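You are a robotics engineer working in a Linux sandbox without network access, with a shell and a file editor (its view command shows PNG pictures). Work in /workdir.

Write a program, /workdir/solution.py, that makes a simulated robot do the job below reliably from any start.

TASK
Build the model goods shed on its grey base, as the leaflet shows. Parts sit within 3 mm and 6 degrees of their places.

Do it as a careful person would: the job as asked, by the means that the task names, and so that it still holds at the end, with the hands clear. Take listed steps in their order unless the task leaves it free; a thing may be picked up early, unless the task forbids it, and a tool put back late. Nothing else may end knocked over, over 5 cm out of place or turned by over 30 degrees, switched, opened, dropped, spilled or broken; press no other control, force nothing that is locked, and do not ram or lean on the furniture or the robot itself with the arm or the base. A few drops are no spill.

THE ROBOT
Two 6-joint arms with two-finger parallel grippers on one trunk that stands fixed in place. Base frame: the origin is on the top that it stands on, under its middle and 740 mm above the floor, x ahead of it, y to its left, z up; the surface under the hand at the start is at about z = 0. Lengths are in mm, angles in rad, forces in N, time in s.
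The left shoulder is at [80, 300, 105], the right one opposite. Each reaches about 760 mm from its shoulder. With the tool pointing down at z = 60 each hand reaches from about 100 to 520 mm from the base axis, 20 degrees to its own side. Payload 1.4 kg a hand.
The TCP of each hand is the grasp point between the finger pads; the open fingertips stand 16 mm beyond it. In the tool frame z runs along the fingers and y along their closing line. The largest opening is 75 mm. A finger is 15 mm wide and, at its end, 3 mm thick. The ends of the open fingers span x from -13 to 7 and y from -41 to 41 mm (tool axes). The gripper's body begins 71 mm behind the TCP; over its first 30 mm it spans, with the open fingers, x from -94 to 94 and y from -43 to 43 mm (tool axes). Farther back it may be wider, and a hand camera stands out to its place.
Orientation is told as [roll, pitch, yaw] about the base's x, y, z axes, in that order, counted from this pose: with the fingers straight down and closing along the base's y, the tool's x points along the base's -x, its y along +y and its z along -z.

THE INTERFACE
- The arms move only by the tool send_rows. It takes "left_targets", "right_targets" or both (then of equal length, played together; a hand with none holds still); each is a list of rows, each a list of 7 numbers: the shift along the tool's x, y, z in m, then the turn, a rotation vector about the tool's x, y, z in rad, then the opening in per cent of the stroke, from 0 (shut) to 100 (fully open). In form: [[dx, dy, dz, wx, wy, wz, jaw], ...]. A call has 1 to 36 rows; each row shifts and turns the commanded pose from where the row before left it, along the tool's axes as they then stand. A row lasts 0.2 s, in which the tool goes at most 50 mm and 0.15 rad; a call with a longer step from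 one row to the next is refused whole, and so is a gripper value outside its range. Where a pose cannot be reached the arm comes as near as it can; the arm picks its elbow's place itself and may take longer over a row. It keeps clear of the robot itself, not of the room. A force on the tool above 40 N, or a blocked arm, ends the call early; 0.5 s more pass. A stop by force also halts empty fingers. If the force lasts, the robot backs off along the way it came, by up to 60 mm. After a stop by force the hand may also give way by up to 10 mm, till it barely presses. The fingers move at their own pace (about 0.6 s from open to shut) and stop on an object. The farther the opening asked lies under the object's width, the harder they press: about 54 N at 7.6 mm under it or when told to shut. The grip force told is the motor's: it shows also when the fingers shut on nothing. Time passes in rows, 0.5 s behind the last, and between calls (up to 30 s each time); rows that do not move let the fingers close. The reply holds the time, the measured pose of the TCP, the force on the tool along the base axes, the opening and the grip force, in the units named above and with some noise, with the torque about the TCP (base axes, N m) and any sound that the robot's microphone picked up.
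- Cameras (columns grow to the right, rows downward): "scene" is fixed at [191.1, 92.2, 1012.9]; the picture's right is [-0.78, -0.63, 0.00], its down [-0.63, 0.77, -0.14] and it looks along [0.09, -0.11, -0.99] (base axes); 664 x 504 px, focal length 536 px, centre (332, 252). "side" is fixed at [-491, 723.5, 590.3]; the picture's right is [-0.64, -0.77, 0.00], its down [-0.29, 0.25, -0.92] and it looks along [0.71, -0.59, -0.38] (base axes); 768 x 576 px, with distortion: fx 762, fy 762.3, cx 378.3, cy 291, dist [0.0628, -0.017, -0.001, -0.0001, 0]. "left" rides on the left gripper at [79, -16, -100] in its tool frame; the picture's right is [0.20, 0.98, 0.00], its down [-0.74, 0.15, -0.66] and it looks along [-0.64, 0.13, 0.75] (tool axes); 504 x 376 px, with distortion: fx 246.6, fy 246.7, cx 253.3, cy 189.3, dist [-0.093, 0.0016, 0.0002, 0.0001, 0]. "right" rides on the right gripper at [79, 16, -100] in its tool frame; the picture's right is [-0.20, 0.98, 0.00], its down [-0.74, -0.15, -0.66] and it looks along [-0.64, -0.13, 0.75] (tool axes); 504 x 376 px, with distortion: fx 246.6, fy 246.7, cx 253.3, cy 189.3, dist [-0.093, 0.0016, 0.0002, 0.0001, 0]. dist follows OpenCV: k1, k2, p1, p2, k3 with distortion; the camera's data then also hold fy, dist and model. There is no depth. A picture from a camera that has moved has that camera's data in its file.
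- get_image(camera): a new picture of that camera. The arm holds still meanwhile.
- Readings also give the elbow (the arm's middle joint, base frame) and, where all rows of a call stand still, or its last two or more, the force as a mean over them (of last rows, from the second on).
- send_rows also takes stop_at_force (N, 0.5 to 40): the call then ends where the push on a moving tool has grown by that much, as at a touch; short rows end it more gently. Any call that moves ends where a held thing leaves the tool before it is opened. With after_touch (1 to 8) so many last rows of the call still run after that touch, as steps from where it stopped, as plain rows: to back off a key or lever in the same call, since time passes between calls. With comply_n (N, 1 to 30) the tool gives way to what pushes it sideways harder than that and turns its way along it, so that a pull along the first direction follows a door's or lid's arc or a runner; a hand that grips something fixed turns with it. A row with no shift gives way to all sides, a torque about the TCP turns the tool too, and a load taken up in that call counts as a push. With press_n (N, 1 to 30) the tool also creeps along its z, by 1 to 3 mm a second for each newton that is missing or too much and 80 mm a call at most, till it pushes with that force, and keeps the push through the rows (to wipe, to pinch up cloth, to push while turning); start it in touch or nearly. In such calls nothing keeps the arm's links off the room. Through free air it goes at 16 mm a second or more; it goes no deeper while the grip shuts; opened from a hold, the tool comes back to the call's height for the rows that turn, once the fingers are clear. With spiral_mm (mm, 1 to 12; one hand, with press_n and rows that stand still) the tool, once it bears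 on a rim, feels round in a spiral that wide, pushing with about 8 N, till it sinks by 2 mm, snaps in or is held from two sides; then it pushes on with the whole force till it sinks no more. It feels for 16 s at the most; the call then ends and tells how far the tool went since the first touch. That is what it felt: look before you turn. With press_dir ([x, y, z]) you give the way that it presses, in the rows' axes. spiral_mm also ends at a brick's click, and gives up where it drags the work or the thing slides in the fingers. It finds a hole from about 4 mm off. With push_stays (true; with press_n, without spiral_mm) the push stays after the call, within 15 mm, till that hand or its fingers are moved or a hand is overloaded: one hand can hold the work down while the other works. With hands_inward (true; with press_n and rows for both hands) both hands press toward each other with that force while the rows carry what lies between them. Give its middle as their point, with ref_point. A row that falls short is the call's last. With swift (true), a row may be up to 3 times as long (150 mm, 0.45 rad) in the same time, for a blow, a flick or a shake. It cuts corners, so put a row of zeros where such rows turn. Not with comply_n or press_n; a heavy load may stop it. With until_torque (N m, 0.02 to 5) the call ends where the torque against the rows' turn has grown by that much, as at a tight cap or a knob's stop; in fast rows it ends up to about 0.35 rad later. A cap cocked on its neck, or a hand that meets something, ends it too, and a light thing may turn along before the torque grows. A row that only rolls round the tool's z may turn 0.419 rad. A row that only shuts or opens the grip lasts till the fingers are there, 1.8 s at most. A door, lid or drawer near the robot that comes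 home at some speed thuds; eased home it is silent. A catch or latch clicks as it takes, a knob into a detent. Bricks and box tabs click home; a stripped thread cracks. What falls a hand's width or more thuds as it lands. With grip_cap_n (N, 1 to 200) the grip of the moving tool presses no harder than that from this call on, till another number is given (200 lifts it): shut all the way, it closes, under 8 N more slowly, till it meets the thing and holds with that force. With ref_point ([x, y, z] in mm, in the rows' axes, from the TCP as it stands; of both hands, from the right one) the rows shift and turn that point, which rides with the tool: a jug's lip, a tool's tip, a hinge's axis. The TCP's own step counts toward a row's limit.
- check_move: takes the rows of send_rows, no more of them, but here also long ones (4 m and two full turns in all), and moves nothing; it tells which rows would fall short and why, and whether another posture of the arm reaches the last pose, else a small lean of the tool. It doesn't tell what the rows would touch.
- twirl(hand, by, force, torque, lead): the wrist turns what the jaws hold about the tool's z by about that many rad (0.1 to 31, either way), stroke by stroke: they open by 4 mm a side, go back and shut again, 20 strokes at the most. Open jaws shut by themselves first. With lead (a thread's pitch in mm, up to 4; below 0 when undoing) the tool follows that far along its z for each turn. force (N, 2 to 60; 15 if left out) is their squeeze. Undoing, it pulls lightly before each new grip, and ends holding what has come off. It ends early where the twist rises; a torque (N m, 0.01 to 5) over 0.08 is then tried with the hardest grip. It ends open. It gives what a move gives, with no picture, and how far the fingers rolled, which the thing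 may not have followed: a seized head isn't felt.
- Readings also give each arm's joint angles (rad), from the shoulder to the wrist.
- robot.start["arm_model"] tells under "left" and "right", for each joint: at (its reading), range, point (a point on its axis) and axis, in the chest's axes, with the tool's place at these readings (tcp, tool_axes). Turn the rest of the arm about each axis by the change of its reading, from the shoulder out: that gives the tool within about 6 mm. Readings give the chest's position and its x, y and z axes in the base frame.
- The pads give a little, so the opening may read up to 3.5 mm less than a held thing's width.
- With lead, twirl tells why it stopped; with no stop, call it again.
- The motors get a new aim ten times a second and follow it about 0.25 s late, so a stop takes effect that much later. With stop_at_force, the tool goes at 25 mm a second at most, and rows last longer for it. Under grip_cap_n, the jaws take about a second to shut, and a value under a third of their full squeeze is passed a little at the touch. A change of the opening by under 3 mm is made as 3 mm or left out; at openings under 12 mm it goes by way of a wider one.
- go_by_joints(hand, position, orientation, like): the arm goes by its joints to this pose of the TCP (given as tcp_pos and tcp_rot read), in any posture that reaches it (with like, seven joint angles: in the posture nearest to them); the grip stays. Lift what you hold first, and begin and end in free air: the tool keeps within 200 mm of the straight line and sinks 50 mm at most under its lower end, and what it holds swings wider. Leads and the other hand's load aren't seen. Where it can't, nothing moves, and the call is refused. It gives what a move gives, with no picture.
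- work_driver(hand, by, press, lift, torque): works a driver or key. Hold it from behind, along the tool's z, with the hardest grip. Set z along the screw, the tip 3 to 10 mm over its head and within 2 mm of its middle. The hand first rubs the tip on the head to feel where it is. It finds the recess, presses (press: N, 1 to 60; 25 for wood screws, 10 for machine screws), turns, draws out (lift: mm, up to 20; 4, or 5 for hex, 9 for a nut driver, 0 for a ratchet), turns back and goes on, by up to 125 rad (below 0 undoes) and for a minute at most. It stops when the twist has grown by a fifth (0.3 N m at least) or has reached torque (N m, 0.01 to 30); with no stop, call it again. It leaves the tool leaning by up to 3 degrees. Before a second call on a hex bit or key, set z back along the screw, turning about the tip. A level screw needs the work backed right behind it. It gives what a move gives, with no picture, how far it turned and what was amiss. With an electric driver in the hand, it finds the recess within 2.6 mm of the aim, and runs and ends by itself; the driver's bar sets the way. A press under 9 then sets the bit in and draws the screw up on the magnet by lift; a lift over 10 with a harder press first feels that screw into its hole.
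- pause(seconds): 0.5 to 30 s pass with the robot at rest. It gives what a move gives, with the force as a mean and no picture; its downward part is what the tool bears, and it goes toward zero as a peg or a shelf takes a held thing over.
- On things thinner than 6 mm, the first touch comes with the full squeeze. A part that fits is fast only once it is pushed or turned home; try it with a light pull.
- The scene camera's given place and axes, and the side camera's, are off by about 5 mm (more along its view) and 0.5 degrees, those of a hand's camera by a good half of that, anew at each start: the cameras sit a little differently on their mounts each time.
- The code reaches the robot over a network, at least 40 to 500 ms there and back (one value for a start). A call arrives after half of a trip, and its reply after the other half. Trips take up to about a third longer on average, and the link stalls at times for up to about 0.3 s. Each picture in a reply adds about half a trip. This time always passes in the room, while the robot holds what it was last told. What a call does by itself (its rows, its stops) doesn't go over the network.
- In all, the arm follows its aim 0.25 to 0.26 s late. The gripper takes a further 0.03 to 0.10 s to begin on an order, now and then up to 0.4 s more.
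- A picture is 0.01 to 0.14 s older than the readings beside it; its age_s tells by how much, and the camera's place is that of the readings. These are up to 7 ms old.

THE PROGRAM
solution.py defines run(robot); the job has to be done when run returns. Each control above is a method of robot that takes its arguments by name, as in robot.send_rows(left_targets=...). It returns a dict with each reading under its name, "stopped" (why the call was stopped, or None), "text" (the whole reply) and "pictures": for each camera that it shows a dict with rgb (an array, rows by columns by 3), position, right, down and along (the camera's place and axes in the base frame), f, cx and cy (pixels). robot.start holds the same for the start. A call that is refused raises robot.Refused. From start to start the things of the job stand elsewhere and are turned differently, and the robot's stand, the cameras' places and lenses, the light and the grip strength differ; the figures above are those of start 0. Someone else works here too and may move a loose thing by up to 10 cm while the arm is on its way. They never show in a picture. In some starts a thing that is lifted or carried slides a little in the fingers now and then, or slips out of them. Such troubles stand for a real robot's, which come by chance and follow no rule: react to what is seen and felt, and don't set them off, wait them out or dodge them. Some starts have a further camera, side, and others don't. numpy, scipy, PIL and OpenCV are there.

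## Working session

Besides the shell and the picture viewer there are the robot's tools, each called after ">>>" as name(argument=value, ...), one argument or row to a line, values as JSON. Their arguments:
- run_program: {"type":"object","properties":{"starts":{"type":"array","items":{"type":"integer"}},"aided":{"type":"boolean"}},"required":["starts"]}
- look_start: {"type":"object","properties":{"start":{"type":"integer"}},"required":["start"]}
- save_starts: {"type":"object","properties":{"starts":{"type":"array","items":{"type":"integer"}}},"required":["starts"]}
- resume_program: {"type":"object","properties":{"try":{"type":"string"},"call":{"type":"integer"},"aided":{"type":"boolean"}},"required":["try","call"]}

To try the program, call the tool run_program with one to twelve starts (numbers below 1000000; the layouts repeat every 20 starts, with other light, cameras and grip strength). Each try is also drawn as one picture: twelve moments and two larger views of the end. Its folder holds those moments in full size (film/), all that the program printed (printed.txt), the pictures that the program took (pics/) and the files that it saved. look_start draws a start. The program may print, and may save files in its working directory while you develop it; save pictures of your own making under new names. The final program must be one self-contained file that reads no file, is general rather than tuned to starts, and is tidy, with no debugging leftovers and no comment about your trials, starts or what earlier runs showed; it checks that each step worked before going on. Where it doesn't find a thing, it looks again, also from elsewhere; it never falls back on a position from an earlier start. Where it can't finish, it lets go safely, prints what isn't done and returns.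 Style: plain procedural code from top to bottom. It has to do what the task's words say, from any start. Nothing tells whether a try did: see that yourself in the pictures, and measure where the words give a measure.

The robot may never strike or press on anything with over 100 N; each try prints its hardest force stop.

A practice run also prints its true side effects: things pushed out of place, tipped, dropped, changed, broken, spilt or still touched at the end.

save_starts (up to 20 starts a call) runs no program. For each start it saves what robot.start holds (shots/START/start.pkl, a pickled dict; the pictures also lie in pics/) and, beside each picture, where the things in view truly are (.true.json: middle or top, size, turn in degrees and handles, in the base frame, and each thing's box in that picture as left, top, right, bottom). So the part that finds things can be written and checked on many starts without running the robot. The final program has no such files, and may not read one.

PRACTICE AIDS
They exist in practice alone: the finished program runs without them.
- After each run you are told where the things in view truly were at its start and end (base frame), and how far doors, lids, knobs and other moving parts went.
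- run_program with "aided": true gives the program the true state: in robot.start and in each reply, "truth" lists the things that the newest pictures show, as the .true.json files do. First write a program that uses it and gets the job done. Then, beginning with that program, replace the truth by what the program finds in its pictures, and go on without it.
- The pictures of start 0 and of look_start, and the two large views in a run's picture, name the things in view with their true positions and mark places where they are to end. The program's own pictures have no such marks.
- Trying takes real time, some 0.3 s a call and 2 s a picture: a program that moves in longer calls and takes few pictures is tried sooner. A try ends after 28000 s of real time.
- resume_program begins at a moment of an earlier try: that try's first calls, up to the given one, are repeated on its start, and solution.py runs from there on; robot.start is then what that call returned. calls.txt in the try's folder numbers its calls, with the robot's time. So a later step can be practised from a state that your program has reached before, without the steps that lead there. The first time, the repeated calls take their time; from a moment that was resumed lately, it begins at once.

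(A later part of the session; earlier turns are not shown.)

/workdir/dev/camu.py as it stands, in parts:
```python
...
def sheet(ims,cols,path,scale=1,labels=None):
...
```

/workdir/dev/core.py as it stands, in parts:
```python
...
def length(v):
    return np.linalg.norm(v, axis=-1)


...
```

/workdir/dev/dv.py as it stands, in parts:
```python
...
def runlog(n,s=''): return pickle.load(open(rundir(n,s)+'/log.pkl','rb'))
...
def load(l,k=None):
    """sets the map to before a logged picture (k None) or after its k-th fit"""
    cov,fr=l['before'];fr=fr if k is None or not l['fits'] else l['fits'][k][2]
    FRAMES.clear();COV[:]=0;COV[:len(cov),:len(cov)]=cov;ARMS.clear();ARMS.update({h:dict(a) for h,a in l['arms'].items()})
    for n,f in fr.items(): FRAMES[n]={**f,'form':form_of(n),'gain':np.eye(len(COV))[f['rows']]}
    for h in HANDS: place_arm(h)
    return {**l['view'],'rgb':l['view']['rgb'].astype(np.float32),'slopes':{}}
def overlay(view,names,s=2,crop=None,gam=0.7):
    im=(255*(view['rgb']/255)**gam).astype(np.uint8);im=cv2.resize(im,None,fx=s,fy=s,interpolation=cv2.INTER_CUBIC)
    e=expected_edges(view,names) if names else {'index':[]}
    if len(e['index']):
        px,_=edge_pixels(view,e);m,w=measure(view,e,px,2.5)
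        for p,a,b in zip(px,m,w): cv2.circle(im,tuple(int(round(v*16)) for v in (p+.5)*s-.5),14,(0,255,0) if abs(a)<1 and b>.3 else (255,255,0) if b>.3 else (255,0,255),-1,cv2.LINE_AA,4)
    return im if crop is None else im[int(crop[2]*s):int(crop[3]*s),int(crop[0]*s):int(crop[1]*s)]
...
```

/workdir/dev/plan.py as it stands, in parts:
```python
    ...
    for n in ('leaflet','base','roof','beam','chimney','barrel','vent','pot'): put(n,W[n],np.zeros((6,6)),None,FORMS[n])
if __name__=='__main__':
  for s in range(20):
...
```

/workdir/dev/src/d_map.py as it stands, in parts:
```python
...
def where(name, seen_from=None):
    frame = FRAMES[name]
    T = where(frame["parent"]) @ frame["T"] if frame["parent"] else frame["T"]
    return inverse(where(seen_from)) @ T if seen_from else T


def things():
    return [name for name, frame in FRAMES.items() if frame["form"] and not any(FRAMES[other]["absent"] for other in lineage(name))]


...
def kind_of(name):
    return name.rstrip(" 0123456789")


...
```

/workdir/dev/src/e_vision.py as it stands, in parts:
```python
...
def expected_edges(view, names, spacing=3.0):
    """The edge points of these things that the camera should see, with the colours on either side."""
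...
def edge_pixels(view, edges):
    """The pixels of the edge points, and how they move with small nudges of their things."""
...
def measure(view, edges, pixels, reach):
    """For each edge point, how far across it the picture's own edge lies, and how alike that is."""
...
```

View /workdir/v/a.png

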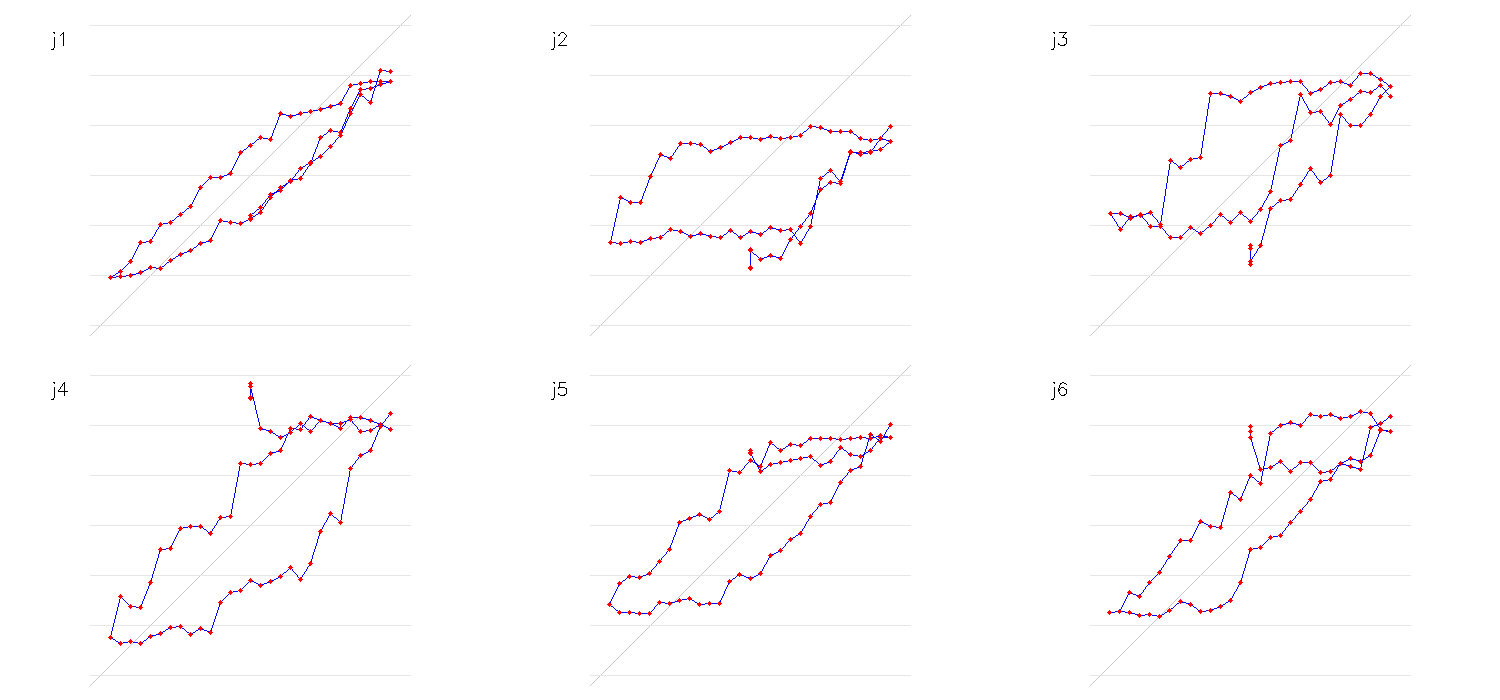

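```bash
cd /workdir/dev; python - <<'E'
from dv import *
L=runlog(13);ims=[]
for i,k in ((11,-1),(13,-1),(22,-1),(30,-1)):
    v=load(L[i],k);ims.append(overlay(v,[n for n in things() if 'left' not in n],3.3,(160,370,40,250)))
sheet(ims,2,'/workdir/v/a.png',1)
E
```

```text
(no output)
```

View /workdir/v/a.png

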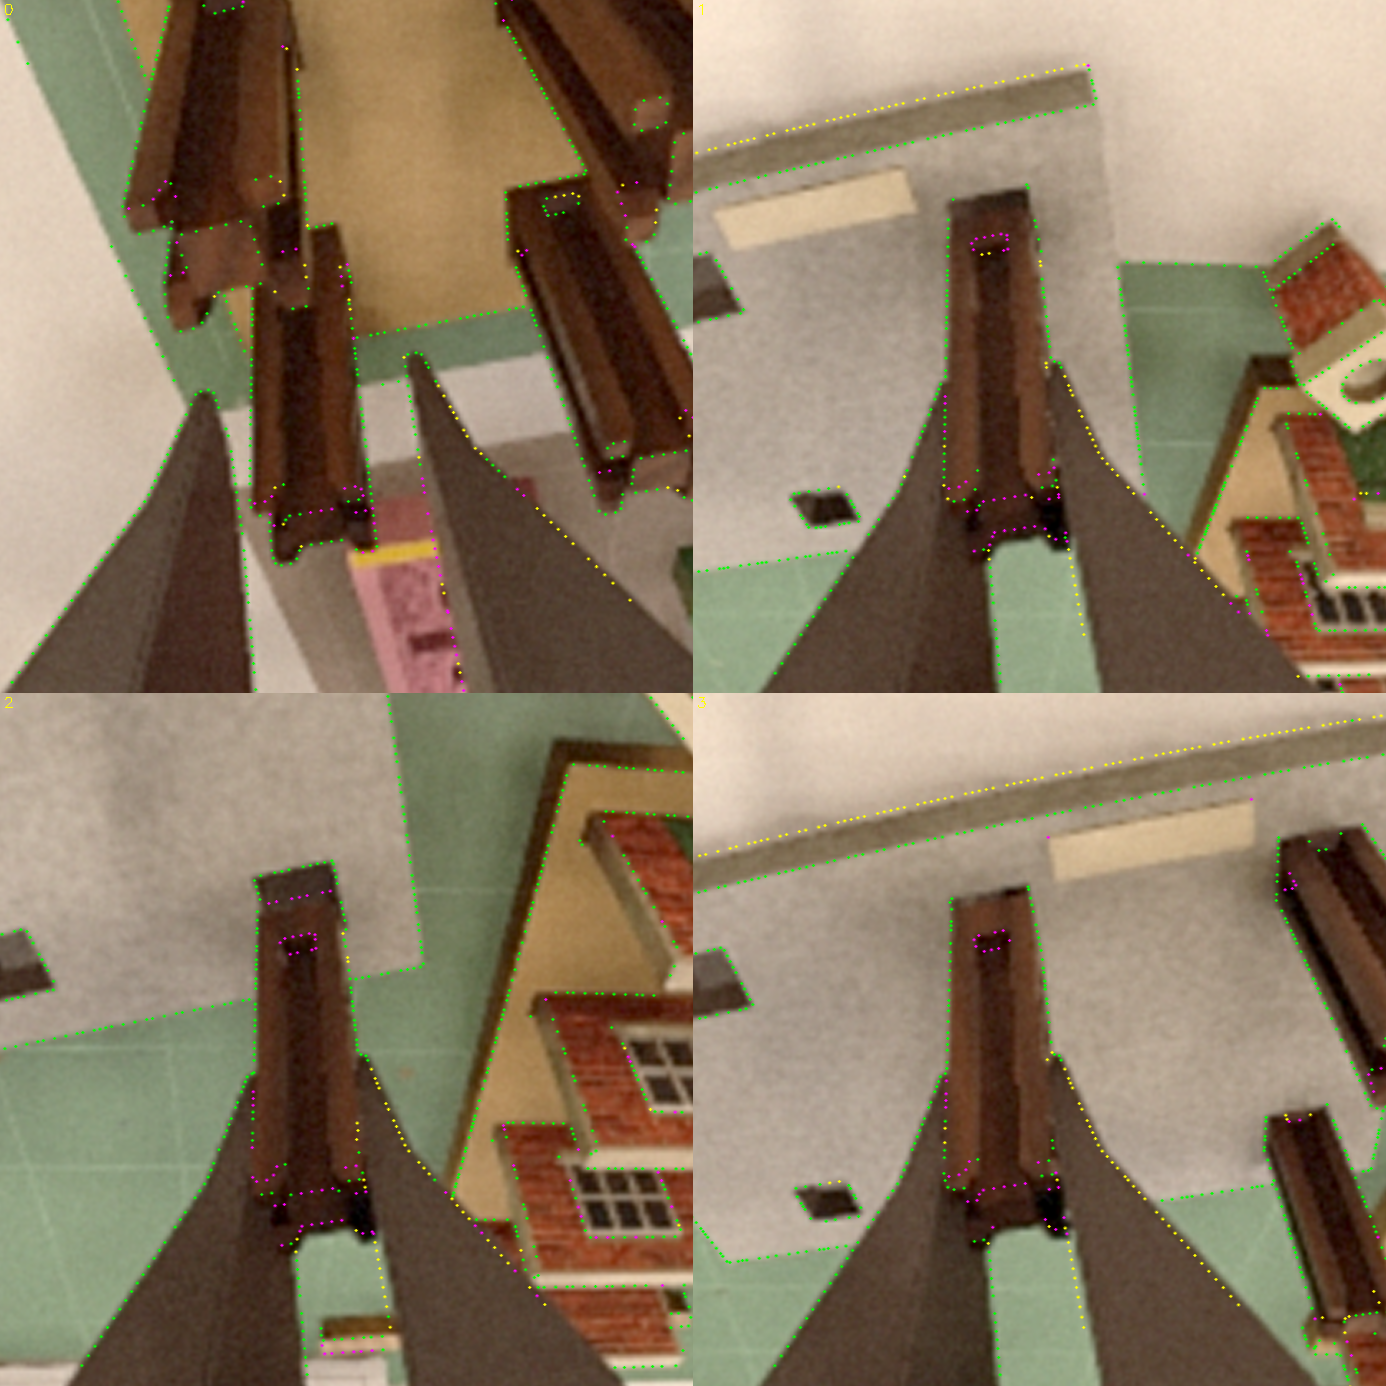

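```bash
cd /workdir/dev; cat > resid.py <<'E'
from dv import *
def resid(logs,kind,near=260):
    S={}
    for l in logs:
        if l['hand'] not in HANDS or not l['fits']: continue
        v=load(l,-1);names=[n for n in things() if kind_of(n)==kind and FRAMES[n]['sure']]
        if not names: continue
        e=expected_edges(v,names)
        if not len(e['index']): continue
        px,_=edge_pixels(v,e);m,w=measure(v,e,px,2.5);st=FORMS[kind]['strewn']
        for i,p in enumerate(e['points']):
            if w[i]<0.3 or where(names[e['index'][i]],v['camera'])[2,3]>near: continue
            k=np.argmin(length(st[:,:3]-p));s=st[st[:,6]==st[k,6]];b,a=e['before'][i],e['after'][i];sg=1 if a.sum()>b.sum() else -1
            dark,light=(b,a) if sg>0 else (a,b)
            S.setdefault((tuple(np.where(np.abs(s[0,3:6])>0.9,np.nan,s[:,:3].mean(0).round(1)).astype(str)),int(dark[0]),int(light[0])),[]).append(m[i]*sg)
    for k,m in sorted(S.items()):
        if len(m)>=40: print(' '.join(k[0]).replace('nan','*'),k[1],k[2],len(m),'toward light %.2f sd %.2f'%(np.median(m),np.std(m)))
if __name__=='__main__': resid(sum([runlog(int(a.split(':')[0]),a.split(':')[1]) for a in sys.argv[2:]],[]),sys.argv[1])
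E
python resid.py base 13:107 10:100 10:110
```

```text
-1.7 * 18.0 54 170 270 toward light 0.09 sd 0.13
-101.9 -61.9 * 54 224 64 toward light -0.03 sd 0.31
-101.9 * 18.0 54 170 184 toward light 0.02 sd 0.12
-101.9 * 18.0 105 170 581 toward light -0.00 sd 0.22
-18.3 * 18.0 54 170 159 toward light 0.04 sd 0.13
-18.3 * 18.0 76 170 93 toward light 0.06 sd 0.13
-69.6 * 18.0 34 170 64 toward light 0.17 sd 0.24
-69.6 * 18.0 54 170 100 toward light 0.06 sd 0.27
-86.4 * 18.0 54 170 91 toward light 0.04 sd 0.22
101.9 -61.9 * 54 105 87 toward light -0.13 sd 0.40
101.9 * 18.0 54 170 266 toward light 0.03 sd 0.12
101.9 * 18.0 105 170 964 toward light 0.07 sd 0.15
49.6 * 18.0 54 170 255 toward light -0.01 sd 0.12
49.6 * 18.0 76 170 116 toward light 0.03 sd 0.14
66.4 * 18.0 54 170 319 toward light 0.12 sd 0.14
* -31.7 18.0 54 170 334 toward light 0.12 sd 0.13
* -48.4 18.0 54 170 179 toward light -0.01 sd 0.13
* -48.4 18.0 76 170 140 toward light 0.00 sd 0.16
* -61.9 0.0 54 224 1198 toward light -1.34 sd 0.49
* -61.9 18.0 54 170 1535 toward light -0.03 sd 0.16
* -61.9 18.0 105 170 146 toward light 0.10 sd 0.19
* 31.7 18.0 54 170 226 toward light 0.05 sd 0.15
* 31.7 18.0 76 170 128 toward light 0.09 sd 0.28
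* 48.4 18.0 54 170 284 toward light -0.02 sd 0.19
* 61.9 18.0 54 170 121 toward light 0.01 sd 0.16
* 61.9 18.0 105 170 1326 toward light 0.11 sd 0.21
```

```bash
cd /workdir; ls; ls dev dev/src; wc -l dev/src/*; cat dev/build.sh; cat dev/src/a_math.py dev/src/b_shapes.py
```

```text
dev
pics
runs
shots
solution.py
start0
v
dev:
__pycache__
a.txt
b.txt
build.sh
bundle.py
camu.py
core.py
diag.py
dv.py
expl.py
g9.pkl
g9b.pkl
g9c.pkl
kin.py
lab.py
main_dev.py
old
par.json
par2.json
parts.tpl
plan.py
reg.pkl
regen.py
resid.py
s9.pkl
sca.pkl
scb.pkl
shp.py
src
t1.py
t2.py
t3.py
t4.py
t5.py

dev/src:
a_math.py
b_shapes.py
c_parts.py
d_map.py
e_vision.py
f_arms.py
g_plan.py
h_find.py
h_look.py
i_grasp.py
j_build.py
   85 dev/src/a_math.py
  106 dev/src/b_shapes.py
   99 dev/src/c_parts.py
  107 dev/src/d_map.py
  232 dev/src/e_vision.py
  207 dev/src/f_arms.py
  132 dev/src/g_plan.py
  111 dev/src/h_find.py
  201 dev/src/h_look.py
   59 dev/src/i_grasp.py
  164 dev/src/j_build.py
 1503 total
#!/bin/bash
cat /workdir/dev/src/[a-z]_*.py > /workdir/dev/core.py
"""Builds the model goods shed as its leaflet shows. Lengths are in mm, angles in rad.

The fixed camera finds the parts. The hand cameras then fit solid models of the parts to the
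edges in their pictures, which tells where the hand, the held part and its seat truly are.
"""
import itertools

import cv2
import numpy as np
from scipy.spatial import ConvexHull
from scipy.spatial.transform import Rotation

DEG = np.pi / 180
RANDOM = np.random.default_rng(1)


# ---------------------------------------------------------------- poses

def rotation(vector):
    return cv2.Rodrigues(np.asarray(vector, float))[0]


def rotation_vector(R):
    return Rotation.from_matrix(R).as_rotvec()


def pose(R, p=(0, 0, 0)):
    T = np.zeros(np.shape(R)[:-2] + (4, 4))
    T[..., :3, :3], T[..., :3, 3], T[..., 3, 3] = R, p, 1
    return T


def turn(axis, angles):
    """The poses that are turned by these angles about the axis "x", "y" or "z"."""
    i, j = {"x": (1, 2), "y": (2, 0), "z": (0, 1)}[axis]
    T = np.zeros(np.shape(angles) + (4, 4)) + np.eye(4)
    T[..., i, i] = T[..., j, j] = np.cos(angles)
    T[..., j, i], T[..., i, j] = np.sin(angles), -np.sin(angles)
    return T


def at(x=0.0, y=0.0, z=0.0, yaw=0.0):
    T = turn("z", yaw)
    T[..., 0, 3], T[..., 1, 3], T[..., 2, 3] = x, y, z
    return T


def inverse(T):
    return np.linalg.inv(T)


def apply(T, points):
    return np.asarray(points, float) @ np.swapaxes(T[..., :3, :3], -1, -2) + T[..., None, :3, 3]


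def nudge(six):
    """The pose of a shift and a turn."""
    return pose(rotation(six[3:]), six[:3])


def offset(A, B):
    """The shift and turn that lead from pose A to pose B, in the axes of A."""
    D = inverse(A) @ B
    return np.r_[D[:3, 3], rotation_vector(D[:3, :3])]


def yaw_of(T):
    return np.arctan2(T[1, 0] - T[0, 1], T[0, 0] + T[1, 1])


def lean_of(T):
    return np.arccos(np.clip(T[2, 2], -1, 1))


def spread(x, y, z, roll, pitch, yaw):
    """The covariance of a pose, from deviations in mm and degrees."""
    return np.diag(np.square([x, y, z, roll * DEG, pitch * DEG, yaw * DEG]))


def length(v):
    return np.linalg.norm(v, axis=-1)


def unit(v):
    return v / np.maximum(length(v), 1e-9)[..., None]


# ---------------------------------------------------------------- solid models

# The usual colour of each paint on a face that looks up, and on an upright face.
PAINTS = {
    "table": ((224, 184, 154), (224, 184, 154)),
    "mat": ((105, 110, 76), (105, 110, 76)),
    "stone": ((170, 137, 114), (54, 37, 22)),
    "hole": ((76, 56, 42), (36, 24, 16)),
    "step": ((222, 175, 129), (120, 85, 55)),
    "rack": ((152, 100, 53), (71, 38, 11)),
    "post": ((76, 44, 29), (34, 12, 4)),
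    "brick": ((150, 58, 34), (92, 28, 12)),
    "cream": ((203, 157, 118), (122, 87, 53)),
    "green": ((70, 72, 36), (40, 38, 12)),
    "pane": ((90, 62, 44), (62, 39, 24)),
    "beam": ((148, 93, 46), (52, 24, 5)),
    "slate": ((75, 61, 56), (44, 31, 26)),
    "ridge": ((169, 69, 32), (98, 26, 8)),
    "lead": ((102, 79, 68), (58, 39, 29)),
    "zinc": ((190, 150, 120), (120, 89, 62)),
    "lid": ((88, 72, 68), (60, 46, 42)),
    "flue": ((128, 90, 56), (90, 60, 35)),
    "soot": ((72, 38, 24), (40, 22, 12)),
    "clay": ((195, 92, 40), (107, 36, 7)),
    "blue": ((75, 83, 99), (36, 36, 45)),
    "paper": ((202, 166, 139), (202, 166, 139)),
    "print": ((132, 101, 79), (132, 101, 79)),
    "ink": ((70, 49, 37), (70, 49, 37)),
    "finger": ((52, 36, 27), (46, 31, 22)),
}
PAINT_NAMES = list(PAINTS)
PAINT_COLOURS = np.array(list(PAINTS.values()), float)


def solid(points, paint):
    """The convex solid round these points."""
    points = np.array(points, float)
    hull = ConvexHull(points)
    planes = hull.equations[np.unique(hull.equations.round(4) + 0.0, axis=0, return_index=True)[1]]
    corners = points[hull.vertices]
    lies_on = np.abs(corners @ planes[:, :3].T + planes[:, 3]) < 0.02
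    edges = [(corners[i], corners[j]) for i, j in itertools.combinations(range(len(corners)), 2)
             if (lies_on[i] & lies_on[j]).sum() > 1]
    return {"planes": planes, "paint": PAINT_NAMES.index(paint), "edges": edges, "corners": corners}


def box(xs, ys, zs, paint):
    return solid(list(itertools.product(xs, ys, zs)), paint)


def block(x, y, zs, paint):
    """A box of this length and width, centred on the z axis."""
    return box((-x / 2, x / 2), (-y / 2, y / 2), zs, paint)


def drum(radius, zs, paint, x=0.0, y=0.0, sides=20):
    turns = np.arange(sides) * 2 * np.pi / sides
    return solid([(x + radius * np.cos(a), y + radius * np.sin(a), z) for a in turns for z in zs], paint)


def prism(xs, section, paint):
    """A section in y and z, mirrored in y and drawn out along x."""
    return solid([(x, side * y, z) for x in xs for y, z in section for side in (-1, 1)], paint)


def plate(outline, thickness, paint):
    """An outline in x and z, made thick along y."""
    return solid([(x, y, z) for x, z in outline for y in (-thickness / 2, thickness / 2)], paint)


def pierced(xs, ys, zs, holes, floor, paint, floor_paint="hole"):
    """A slab with oblong holes (x0, x1, y0, y1) that reach down to the floor, as boxes."""
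    solids = [box(xs, ys, (zs[0], floor), paint)]
    cuts = sorted({*ys, *(y for hole in holes for y in hole[2:])})
    for y0, y1 in zip(cuts, cuts[1:]):
        gaps = sorted(x for hole in holes if hole[2] <= y0 < hole[3] for x in hole[:2])
        ends = [xs[0], *gaps, xs[1]]
        solids += [box(span, (y0, y1), (floor, zs[1]), paint) for span in zip(ends[::2], ends[1::2])]
    return solids + [box(hole[:2], hole[2:], (floor, floor + 0.05), floor_paint) for hole in holes]


def along_edges(solids, pitch):
    """Points strewn along the edges of solids, each with its edge's direction and number."""
    strewn = []
    for number, (a, b) in enumerate(edge for s in solids for edge in s["edges"]):
        count = int(length(b - a) / pitch + 0.3)
        strewn += [(*(a + (b - a) * (k + 0.5) / count), *unit(b - a), number) for k in range(count)]
    return np.reshape(strewn, (-1, 7))


def shape(solids, hulls=None, pitch=1.5):
    """Packs solids for ray casting and for fitting. The hulls are plainer solids to keep clear of."""
    width = max(len(s["planes"]) for s in solids)
    planes = np.tile([0, 0, 0, -1.0], (len(solids), width, 1))
    for i, s in enumerate(solids):
        planes[i, :len(s["planes"])] = s["planes"]
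    strewn = along_edges(solids, pitch)
    outside = (np.einsum("nc,skc->nsk", strewn[:, :3], planes[..., :3]) + planes[..., 3]).max(2).min(1) > -0.02
    corners = np.concatenate([s["corners"] for s in solids])
    low, high = corners.min(0), corners.max(0)
    hulls = [box(*zip(low, high), "lead")] if hulls is None else hulls
    return {"planes": planes, "paints": np.array([s["paint"] for s in solids]), "strewn": strewn[outside],
            "low": low, "high": high, "hulls": [s["planes"] for s in hulls],
            "outline": np.concatenate([along_edges(hulls, 16.0)[:, :3], *(s["corners"] for s in hulls)])}
```

```bash
cd /workdir; cat dev/src/c_parts.py dev/src/d_map.py dev/src/e_vision.py
```

```text
# ---------------------------------------------------------------- the kit

FINGER_SECTIONS = [(13.7, 7, -4, -0.3, 2.5), (0.2, 7.5, -15.8, -0.5, 4.5), (-13.5, 7.5, -27.9, 0.3, 7),
                   (-57.7, 7.6, -68.0, 3.2, 25.0), (-62.0, 7.6, -90.0, 3.2, 25.0)]  # z, front, back, inside, outside
SOCKETS = [(x, y) for x in (-78, -10, 58) for y in (-40, 40)]
RACK_HOLES = [(x, y) for x in (-25, 25) for y in (-48, 0, 48)]
RACK_SLOTS = {"door": (-69, -48), "window 1": (-23, -48), "window 2": (23, -48), "plain": (69, -48),
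              "partition": (-69, 42), "gable 1": (0, 42), "gable 2": (69, 42)}
DECK = 18.0


def finger(side):
    solids = [solid([(x, side * y, z) for z, *xy in pair for x in xy[:2] for y in xy[2:]], "finger")
              for pair in zip(FINGER_SECTIONS, FINGER_SECTIONS[1:])]
    form = shape(solids + [box((-90, 9), sorted((-60 * side, 25 * side)), (-100, -60), "finger")])
    return {**form, "strewn": form["strewn"][form["strewn"][:, 2] > -45]}


def oblongs(middles, x_size, y_size):
    return [(x - x_size / 2, x + x_size / 2, y - y_size / 2, y + y_size / 2) for x, y in middles]


def base():
    slab = pierced((-101.9, 101.9), (-61.9, 61.9), (0, DECK), oblongs(SOCKETS, 16.7, 16.7), 4, "stone")
    return shape(slab + [box((-63.9, -24.2), (-57.9, -48.7), (DECK, 20), "step")], [block(204, 124, (0, DECK), "stone")])


def wall_rack():
    slots = list(RACK_SLOTS.values())
    return shape(pierced((-81.9, 81.9), (-85, 85), (0, 13.7), oblongs(slots[:4], 7.6, 61.1) + oblongs(slots[4:], 7.6, 73.3), 4, "rack"))


def post():
    core = [(4.3, 14), (4.3, 70), (3.9, 74.5)]
    ribs = [(3.5, 14), (3.5, 70), (5, 74.5)]
    solids = [block(2 * 8, 2 * 8, (0, 14), "post"), solid([(a * w, b * w, z) for w, z in core for a in (-1, 1) for b in (-1, 1)], "post")]
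    return shape(solids + [solid([(a * x, b * y, z) for w, z in ribs for x in (w, 8) for y in (w, 8)], "post")
                           for a in (-1, 1) for b in (-1, 1)])


def panel(*joinery):
    return shape([block(58.8, 5.5, (0, 61), "cream"), block(55.9, 5.5 + 0.1, (0, 59.2), "brick"), *joinery])


def notched(half, eaves, peak, notch, floor, thickness, paint):
    """The solids of a gable-shaped plate with a notch in its peak."""
    wall = [(side * x, z) for x, z in ((half, 0), (half, eaves), (notch, floor)) for side in (-1, 1)]
    horns = [[(side * half, eaves), (side * notch, peak), (side * notch, eaves)] for side in (-1, 1)]
    return [plate(outline, thickness, paint) for outline in (wall, *horns)]


def gable(facing):
    hull = plate([(side * x, z) for x, z in ((35.5, 0), (35.5, 71.3), (5.5, 92.2)) for side in (-1, 1)], 6, "cream")
    return shape(notched(35.4, 71.2, 92.2, 5.5, 80, 5.5, "cream") + facing, [hull])


def roof():
    slopes = [solid([(x, a * y, z) for x in (-82, 82) for y, z in ((56.2, 4.2), (54, 0), (0, 43.1), (0, 39.7))], "slate") for a in (-1, 1)]
    ridge = [prism(xs, ((6, 39.1), (6, 47.8), (3.2, 50.3)), "ridge") for xs in ((-82, -62), (-36, 36), (62, 82))]
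    collars = [part for x, dx, dy in ((-47, 14.9, 10.9), (50, 13.9, 13.9))
               for part in pierced((x - dx, x + dx), (-dy, dy), (34, 52.1), oblongs([(x, 0)], 2 * dx - 6.7, 2 * dy - 6.7), 43.2, "lead", "lead")]
    hulls = [prism((-82, 82), ((56, 0), (56, 3), (0, 42)), "slate"), block(164, 12, (38, 50), "ridge")]
    return shape(slopes + ridge + collars, hulls + [box((x - 14, x + 14), (-14, 14), (34, 52), "lead") for x in (-49, 49)])


def leaflet():
    def patch(ys, heights, proud, paint):
        return solid(apply(turn("y", 30 * DEG), list(itertools.product((-proud, 1), ys, heights))), paint)

    sketches = [patch((y - 30, y + 30), (h - 18, h + 18), 0.1, "print") for y in (-150, -50, 50, 150) for h in (38, 125, 213)]
    return shape([patch((-211, 211), (0, 303), 0, "paper"), patch((-196, -106), (18, 72), 0.2, "ink"),
                  patch((-85, -10), (22, 72), 0.2, "ink"), *sketches],
                 [plate([(-6, 0), (146, 266), (250, 0)], 434, "paper")], pitch=50.0)


FINGERS = {side: finger(side) for side in (-1, 1)}
FORMS = {
    "mat": shape([block(326, 640, (0.7 - 0.3, 0.7), "mat")], pitch=4.0),
    "leaflet": leaflet(),
    "base": base(),
    "post rack": shape(pierced((-41.9, 41.9), (-67.8, 67.8), (0, 13.7), oblongs(RACK_HOLES, 18.1, 18.1), 4, "rack")),
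    "wall rack": wall_rack(),
    "post": post(),
    "plain": panel(),
    "window": panel(block(26.3, 5.9, (25.2, 49.7), "pane"), block(29.5, 9, (22.7, 25.2), "cream")),
    "door": panel(block(29.6, 6.2, (0, 38.8), "green"), block(33.9, 11, (38.8, 42.2), "cream")),
    "gable": gable(notched(34, 70.1, 89.7, 5.7, 76.7, 5.5 + 0.1, "brick")),
    "partition": gable([]),
    "beam": shape([prism((-76, 76), ((5, 0), (5, 11.4), (0, 15)), "beam")]),
    "roof": roof(),
    "chimney": shape([block(19.7, 19.7, (0, 8.5), "cream"), block(19.7 + 0.1, 19.7 + 0.1, (8.5, 32.6), "brick"), block(21.8, 21.8, (32.6, 41.3), "cream"),
                      drum(6.4, (41.3, 41.3 + 0.05), "flue")]),
    "vent": shape([block(22, 14.3, (0, 25), "zinc"), block(18.1, 14.3 + 0.1, (10.8, 21.6), "pane"),
                   solid([(a * x, b * y, z) for x, y, z in ((12.4, 8.5, 25), (6, 0, 31.4)) for a in (-1, 1) for b in (-1, 1)], "lid")]),
    "barrel": shape([drum(10.7, (0, 29), "blue")]),
    "pot": shape([drum(6.1, (0, 19.9), "clay"), drum(6.7, (19.9, 22), "clay"), drum(4.4, (22, 22 + 0.05), "soot")]),
}


# ---------------------------------------------------------------- the map

# Every thing, arm and camera is a frame with a pose in its parent. COV tells how sure all these
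# poses are: each frame has six rows in it, and so has each set of an arm's joint errors.
FRAMES = {}
COV = np.zeros((300, 300))


def put(name, T, cov, parent=None, form=None):
    """Enters a frame anew, forgetting what was known of its pose."""
    frame = FRAMES.setdefault(name, {"rows": slice(6 * len(FRAMES), 6 * len(FRAMES) + 6), "form": form})
    rows = frame["rows"]
    frame.update(T=T, parent=parent, gain=np.eye(len(COV))[rows], errors=np.zeros(6), absent=False, sure=False)
    COV[rows, :] = COV[:, rows] = 0
    COV[rows, rows] = cov


def loosen(name, cov):
    rows = FRAMES[name]["rows"]
    COV[rows, rows] += cov


def lineage(name):
    return [name] + lineage(FRAMES[name]["parent"]) if name else []


def where(name, seen_from=None):
    frame = FRAMES[name]
    T = where(frame["parent"]) @ frame["T"] if frame["parent"] else frame["T"]
    return inverse(where(seen_from)) @ T if seen_from else T


def things():
    return [name for name, frame in FRAMES.items() if frame["form"] and not any(FRAMES[other]["absent"] for other in lineage(name))]


def family(name):
    """A thing and all that stands on it."""
    return [other for other in things() if name in lineage(other)]


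def scenery():
    """The things that do not ride on a hand."""
    return [name for name in things() if not set(lineage(name)) & set(HANDS)]


def kind_of(name):
    return name.rstrip(" 0123456789")


def rates(name, seen_from=None):
    """How the pose of a frame, as seen from another, changes with each row of the map."""
    total = np.zeros((6, len(COV)))
    for other in set(lineage(name)) ^ set(lineage(seen_from)):
        X = where(name, other)
        back = X[:3, :3].T
        carried = np.block([[back, back @ np.cross(np.eye(3), X[:3, 3]).T], [np.zeros((3, 3)), back]])
        total += (1 if other in lineage(name) else -1) * carried @ FRAMES[other]["gain"]
    return total


def doubt(name, seen_from=None):
    """The deviations of the pose of a frame, as seen from another."""
    A = rates(name, seen_from)
    return np.sqrt(np.diag(A @ COV @ A.T))


def hang(name, parent):
    """From now on the frame moves with this parent."""
    A, rows = rates(name, parent), FRAMES[name]["rows"]
    COV[rows, :] = A @ COV
    COV[:, rows] = COV @ A.T
    FRAMES[name].update(T=where(name, parent), parent=parent)


def correct(step):
    """Nudges all frames and joint errors by their rows of this step."""
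    for frame in FRAMES.values():
        frame["T"] = frame["T"] @ nudge(step[frame["rows"]])
        frame["errors"] = frame["errors"] + step[frame["rows"]]
    for hand in HANDS:
        place_arm(hand)


def learn(A, misses, cov):
    """Takes in that the quantities with the rates A are larger by these misses than mapped."""
    gain = COV @ A.T @ np.linalg.inv(A @ COV @ A.T + cov)
    COV[:] -= gain @ A @ COV
    COV[:] = (COV + COV.T) / 2
    correct(gain @ misses)


def settle(name, T, deviations, seen_from=None):
    """Takes in that a frame has this pose, within these deviations in its own axes."""
    learn(rates(name, seen_from), offset(where(name, seen_from), T), spread(*deviations))


def remember():
    return COV.copy(), {name: dict(frame) for name, frame in FRAMES.items()}


def recall(memory):
    COV[:] = memory[0]
    for name, frame in memory[1].items():
        FRAMES[name].update(frame)


# ---------------------------------------------------------------- pictures and rays

POINT_DOUBT, LINE_DOUBT = 0.55, 0.2  # pixels
TONE_AXES = np.array([[0.58, 0.58, 0.58], [2.13, -2.13, 0], [1.23, 1.23, -2.46]], np.float32).T
GAMMA = 1.7  # on this scale of brightness a blurred edge is steepest where it truly lies
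MODEL_DOUBT = spread(0.08, 0.08, 0.08, 0.05, 0.05, 0.05)


def camera_pose(picture):
    left, _, right = np.linalg.svd(np.c_[picture["right"], picture["down"], picture["along"]])
    return pose(left @ right, picture["position"])


def make_view(name, picture):
    rgb = picture["rgb"].astype(np.float32)
    return {"camera": name, "rgb": rgb, "size": np.array(rgb.shape[1::-1]), "slopes": {},
            "focal": np.array([picture["f"], picture.get("fy", picture["f"])]),
            "centre": np.array([picture["cx"], picture["cy"]]),
            "dist": np.array(picture.get("dist", np.zeros(5)), float)}


def distort(view, xy):
    k1, k2, p1, p2, k3 = view["dist"]
    x, y = xy[..., 0], xy[..., 1]
    r2 = np.minimum(x * x + y * y, 3.0)
    gain = 1 + r2 * (k1 + r2 * (k2 + r2 * k3))
    return np.stack([x * gain + 2 * p1 * x * y + p2 * (r2 + 2 * x * x),
                     y * gain + 2 * p2 * x * y + p1 * (r2 + 2 * y * y)], -1)


def project(view, points):
    """The pixels of points that are given in the camera's axes."""
    return distort(view, points[..., :2] / np.maximum(points[..., 2:], 1.0)) * view["focal"] + view["centre"]


def rays(view, pixels):
    """The directions, in the camera's axes and with z = 1, of these pixels."""
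    wanted = (pixels - view["centre"]) / view["focal"]
    xy = wanted.copy()
    for _ in range(12):
        xy += wanted - distort(view, xy)
    return np.concatenate([xy, np.ones_like(xy[..., :1])], -1)


def cast(C, directions, names):
    """What rays from the camera pose C meet first: depth, index into names and usual colour."""
    count = len(directions)
    falling = directions @ C[2, :3]
    depth = np.where(falling < -1e-3, (-0.3 - C[2, 3]) / np.minimum(falling, -1e-3), 1e4)
    owner, paint, upward = np.full(count, -1), np.zeros(count, int), np.ones(count)
    for index, name in enumerate(names):
        form, T = FRAMES[name]["form"], where(name)
        local = inverse(T) @ C
        origin, ways = local[:3, 3], directions @ local[:3, :3].T + 1e-9
        a, b = (form["low"] - 0.1 - origin) / ways, (form["high"] + 0.1 - origin) / ways
        enter, leave = np.minimum(a, b).max(1), np.maximum(a, b).min(1)
        near = np.flatnonzero((enter < leave) & (leave > 0) & (enter < depth))
        if not len(near):
            continue
        normals = form["planes"][..., :3]
        rate = (ways[near] @ normals.reshape(-1, 3).T).reshape(len(near), *normals.shape[:2]) + 1e-12
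        reach = -(normals @ origin + form["planes"][..., 3]) / rate
        entering = np.where(rate < 0, reach, -1e9)
        enter = entering.max(2)
        enter[(enter > np.where(rate > 0, reach, 1e9).min(2)) | (enter < 0)] = 1e9
        first, each = enter.argmin(1), np.arange(len(near))
        hit = enter[each, first] < depth[near]
        face, chosen = entering[each, first].argmax(1)[hit], near[hit]
        depth[chosen], owner[chosen] = enter[each, first][hit], index
        paint[chosen] = form["paints"][first[hit]]
        upward[chosen] = normals[first[hit], face] @ T[2, :3]
    lit = np.clip(upward * 2, 0, 2).round()[:, None] / 2
    return depth, owner, PAINT_COLOURS[paint, 0] * lit + PAINT_COLOURS[paint, 1] * (1 - lit)


def tone(rgb):
    """Colours as brightness and two hues, on a scale where a step is the same in light and shade."""
    return np.log(rgb + 25.0) @ TONE_AXES


def expected_edges(view, names, spacing=3.0):
    """The edge points of these things that the camera should see, with the colours on either side."""
    C, everything = where(view["camera"]), things()
    found = []
    for index, name in enumerate(names):
        strewn, T = FRAMES[name]["form"]["strewn"], inverse(C) @ where(name)
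        seen = apply(T, strewn[:, :3])
        pixels = project(view, seen)
        along = project(view, seen + 0.5 * strewn[:, 3:6] @ T[:3, :3].T) - pixels
        keep = (seen[:, 2] > 15) & (pixels > 3).all(1) & (pixels < view["size"] - 4).all(1)
        keep &= length(along) * seen[:, 2] > 0.08 * view["focal"][0]
        found.append(np.c_[np.full(len(seen), index), strewn[:, :3], seen, pixels, unit(along)[:, ::-1] * (1, -1), strewn[:, 6]][keep])
    found = np.concatenate(found)
    cells = np.c_[found[:, 0], found[:, 7:9] // spacing, found[:, 6] // 4, np.abs(found[:, 9]) // 0.25]
    found = found[np.unique(cells.astype(int) @ [10 ** 11, 10 ** 8, 10 ** 5, 10, 1], return_index=True)[1]]
    found = found[cast(C, found[:, 4:7] / found[:, 6:7], everything)[0] > found[:, 6] - 0.4]
    pixels, across = found[:, 7:9], found[:, 9:11]
    steps = np.array([-2.2, -0.15, 0.15, 2.2])[:, None, None]
    _, owner, colour = cast(C, rays(view, (pixels + steps * across).reshape(-1, 2)), everything)
    owner, colour = owner.reshape(4, -1), colour.reshape(4, -1, 3)
    jumps = length(np.diff(colour, axis=0))
    own = np.array([everything.index(name) for name in names])[found[:, 0].astype(int)]
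    strength = length(tone(colour[2]) - tone(colour[1]))
    keep = (strength > 0.6) & (jumps[1] > 2.5 * np.maximum(jumps[0], jumps[2])) & (owner[1:3] == own).any(0)
    _, line, crowd = np.unique(found[keep, 0] * 1e4 + found[keep, 11], return_inverse=True, return_counts=True)
    return {"names": names, "index": found[keep, 0].astype(int), "points": found[keep, 1:4],
            "doubt": np.sqrt(POINT_DOUBT ** 2 + crowd[line] * LINE_DOUBT ** 2),
            "across": across[keep], "before": colour[1, keep], "after": colour[2, keep]}


def edge_pixels(view, edges):
    """The pixels of the edge points, and how they move with small nudges of their things."""
    names, each = edges["names"], np.arange(len(edges["index"]))
    T = np.array([where(name, view["camera"]) for name in names])[edges["index"]]
    seen = apply(T, edges["points"][:, None])[:, 0]
    pixels = project(view, seen)
    shifts = np.stack([(project(view, seen + 0.01 * T[:, :3, k]) - pixels) / 0.01 for k in range(3)], -1)
    moves = np.zeros((len(each), len(names), 2, 6))
    moves[each, edges["index"]] = np.concatenate([shifts, np.cross(edges["points"][:, None], shifts)], -1)
    return pixels, moves.transpose(0, 2, 1, 3).reshape(len(each), 2, 6 * len(names))


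def freedom(view, names):
    """How far these things may be off in the picture, as a root of their covariance, and the
    step of the map that goes with each of its columns."""
    A = np.concatenate([rates(name, view["camera"]) for name in names])
    root = np.linalg.cholesky(A @ COV @ A.T + np.kron(np.eye(len(names)), MODEL_DOUBT))
    return A, root, COV @ np.linalg.solve(root, A).T


def sample(image, pixels):
    pixels = pixels.astype(np.float32)
    return cv2.remap(image, pixels[..., 0], pixels[..., 1], cv2.INTER_LINEAR, borderMode=cv2.BORDER_REPLICATE)


def slopes(view, blur):
    """The change of tone along x and y over about four blur widths."""
    if blur not in view["slopes"]:
        soft = cv2.GaussianBlur(tone(view["rgb"]), (0, 0), blur)
        view["slopes"][blur] = [cv2.Sobel(soft, cv2.CV_32F, dx, 1 - dx, scale=np.hypot(blur, 1.2) * 2.5 / 8) for dx in (1, 0)]
    return view["slopes"][blur]


def likeness(change, wanted):
    """From 0 to 1: how well changes of tone match the wanted ones in direction and size."""
    size = length(wanted)
    along = (change * wanted).sum(-1) / size
    aside = np.maximum((change * change).sum(-1) - along * along, 0)
    return np.clip(along / (0.6 * size), 0, 1) / (1 + aside / (0.2 + 0.12 * along * along))


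def search(view, names):
    """The step of the map, within its doubt, that brings these things roughly onto the picture."""
    edges = expected_edges(view, names, 5.0)
    if len(edges["index"]) < 8:
        return np.zeros(len(COV))
    weights = 1 / np.sqrt(np.bincount(edges["index"])[edges["index"]] + 30.0)
    some = RANDOM.choice(len(weights), min(len(weights), 220), replace=False, p=weights / weights.sum())
    edges = {key: value if key == "names" else value[some] for key, value in edges.items()}
    pixels, moves = edge_pixels(view, edges)
    _, root, steps = freedom(view, names)
    moves = moves.reshape(-1, len(root)) @ root
    _, sizes, axes = np.linalg.svd(moves / np.sqrt(len(pixels)), full_matrices=False)
    axes, sizes = axes[sizes > 0.25], sizes[sizes > 0.25]
    if not (sizes > 0.8).any():
        return np.zeros(len(COV))
    moves, wanted = moves @ axes.T, (tone(edges["after"]) - tone(edges["before"])).astype(np.float32)
    across = edges["across"].astype(np.float32)
    tries = RANDOM.normal(size=(1200, len(sizes))) * np.where(np.arange(len(sizes)) < 3, 1.3, 0.6)
    tries[0] = 0
    for blur in (4.0, 4.0, 2.5, 2.5, 1.5, 1.5, 1.0):
        if blur > 1.5 and blur > 0.8 * sizes[0]:
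            continue
        spots = pixels + (tries @ moves.T).reshape(len(tries), -1, 2)
        dx, dy = slopes(view, blur)
        change = sample(dx, spots) * across[:, :1] + sample(dy, spots) * across[:, 1:]
        score = likeness(change, wanted).mean(1) - 0.004 * (tries ** 2).sum(1)
        best = tries[np.argsort(-score)[:12]]
        tries = np.repeat(best, 30, axis=0)
        tries += RANDOM.normal(size=tries.shape) * np.minimum(0.55 * blur / sizes, 0.6)
        tries[::30] = best
    return steps @ axes.T @ best[0]


def measure(view, edges, pixels, reach):
    """For each edge point, how far across it the picture's own edge lies, and how alike that is."""
    across, steps = edges["across"], np.arange(-reach - 2, reach + 2.1, 0.5)
    spots = pixels[:, None] + steps[:, None] * across[:, None]
    along = across[:, None, ::-1] * (1, -1)
    line = sum(sample(view["rgb"], spots + k * along) for k in (-1.3, 0, 1.3)) / 3
    tones, line = tone(line), (line / 255) ** GAMMA
    alike = likeness(tones[:, 8:] - tones[:, :-8], (tone(edges["after"]) - tone(edges["before"]))[:, None])
    rise, way = line[:, 4:] + line[:, 3:-1] - line[:, 1:-3] - line[:, :-4], unit(line[:, 8:] - line[:, :-8])
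    before, middle, after = [(rise[:, k:k + way.shape[1]] * way).sum(2) for k in (1, 2, 3)]
    worth = alike * ((middle >= before) & (middle > after))
    worth *= np.clip(middle / ((middle * alike).max(1, keepdims=True) + 1e-4), 0, 1) ** 0.5
    steps, each = steps[4:-4], np.arange(len(pixels))
    k = (worth * np.exp(-0.5 * (steps / (0.6 * reach)) ** 2)).argmax(1)
    between = 0.5 * (before - after)[each, k] / np.minimum((before - 2 * middle + after)[each, k], -1e-3)
    return steps[k] + 0.5 * np.clip(between, -1, 1), worth[each, k]


def fit(view, names):
    """Corrects the map till the edges of these things lie on the picture's.

    Returns, for each thing, how many edge points should show and which share of them does.
    """
    before, done = remember(), search(view, names)
    correct(done)
    for reach, softness in ((5.0, 1.5), (3.5, 0.8), (2.5, 0.5)):
        edges = expected_edges(view, names)
        if not len(edges["index"]):
            recall(before)
            return {name: (0, 0.0) for name in names}
        pixels, moves = edge_pixels(view, edges)
        misses, worth = measure(view, edges, pixels, reach)
        A, root, steps = freedom(view, names)
        moves = np.einsum("nc,nck->nk", edges["across"], moves)
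        wanted, moves = misses + moves @ (A @ done), moves @ root
        for width in softness * np.array([3, 2, 1.4, 1, 1]):
            weights = (worth / edges["doubt"] / (1 + (misses / width) ** 2)) ** 2
            known = np.eye(len(root)) + (moves.T * weights) @ moves
            best = np.linalg.solve(known, moves.T @ (weights * wanted))
            misses = wanted - moves @ best
        correct(steps @ best - done)
        done = steps @ best
    COV[:] -= steps @ (np.eye(len(root)) - np.linalg.inv(known)) @ steps.T
    counts = np.bincount(edges["index"], minlength=len(names))
    shown = np.bincount(edges["index"], (np.abs(misses) < 1.0) & (worth > 0.3), len(names))
    return dict(zip(names, zip(counts, shown / np.maximum(counts, 1))))
```

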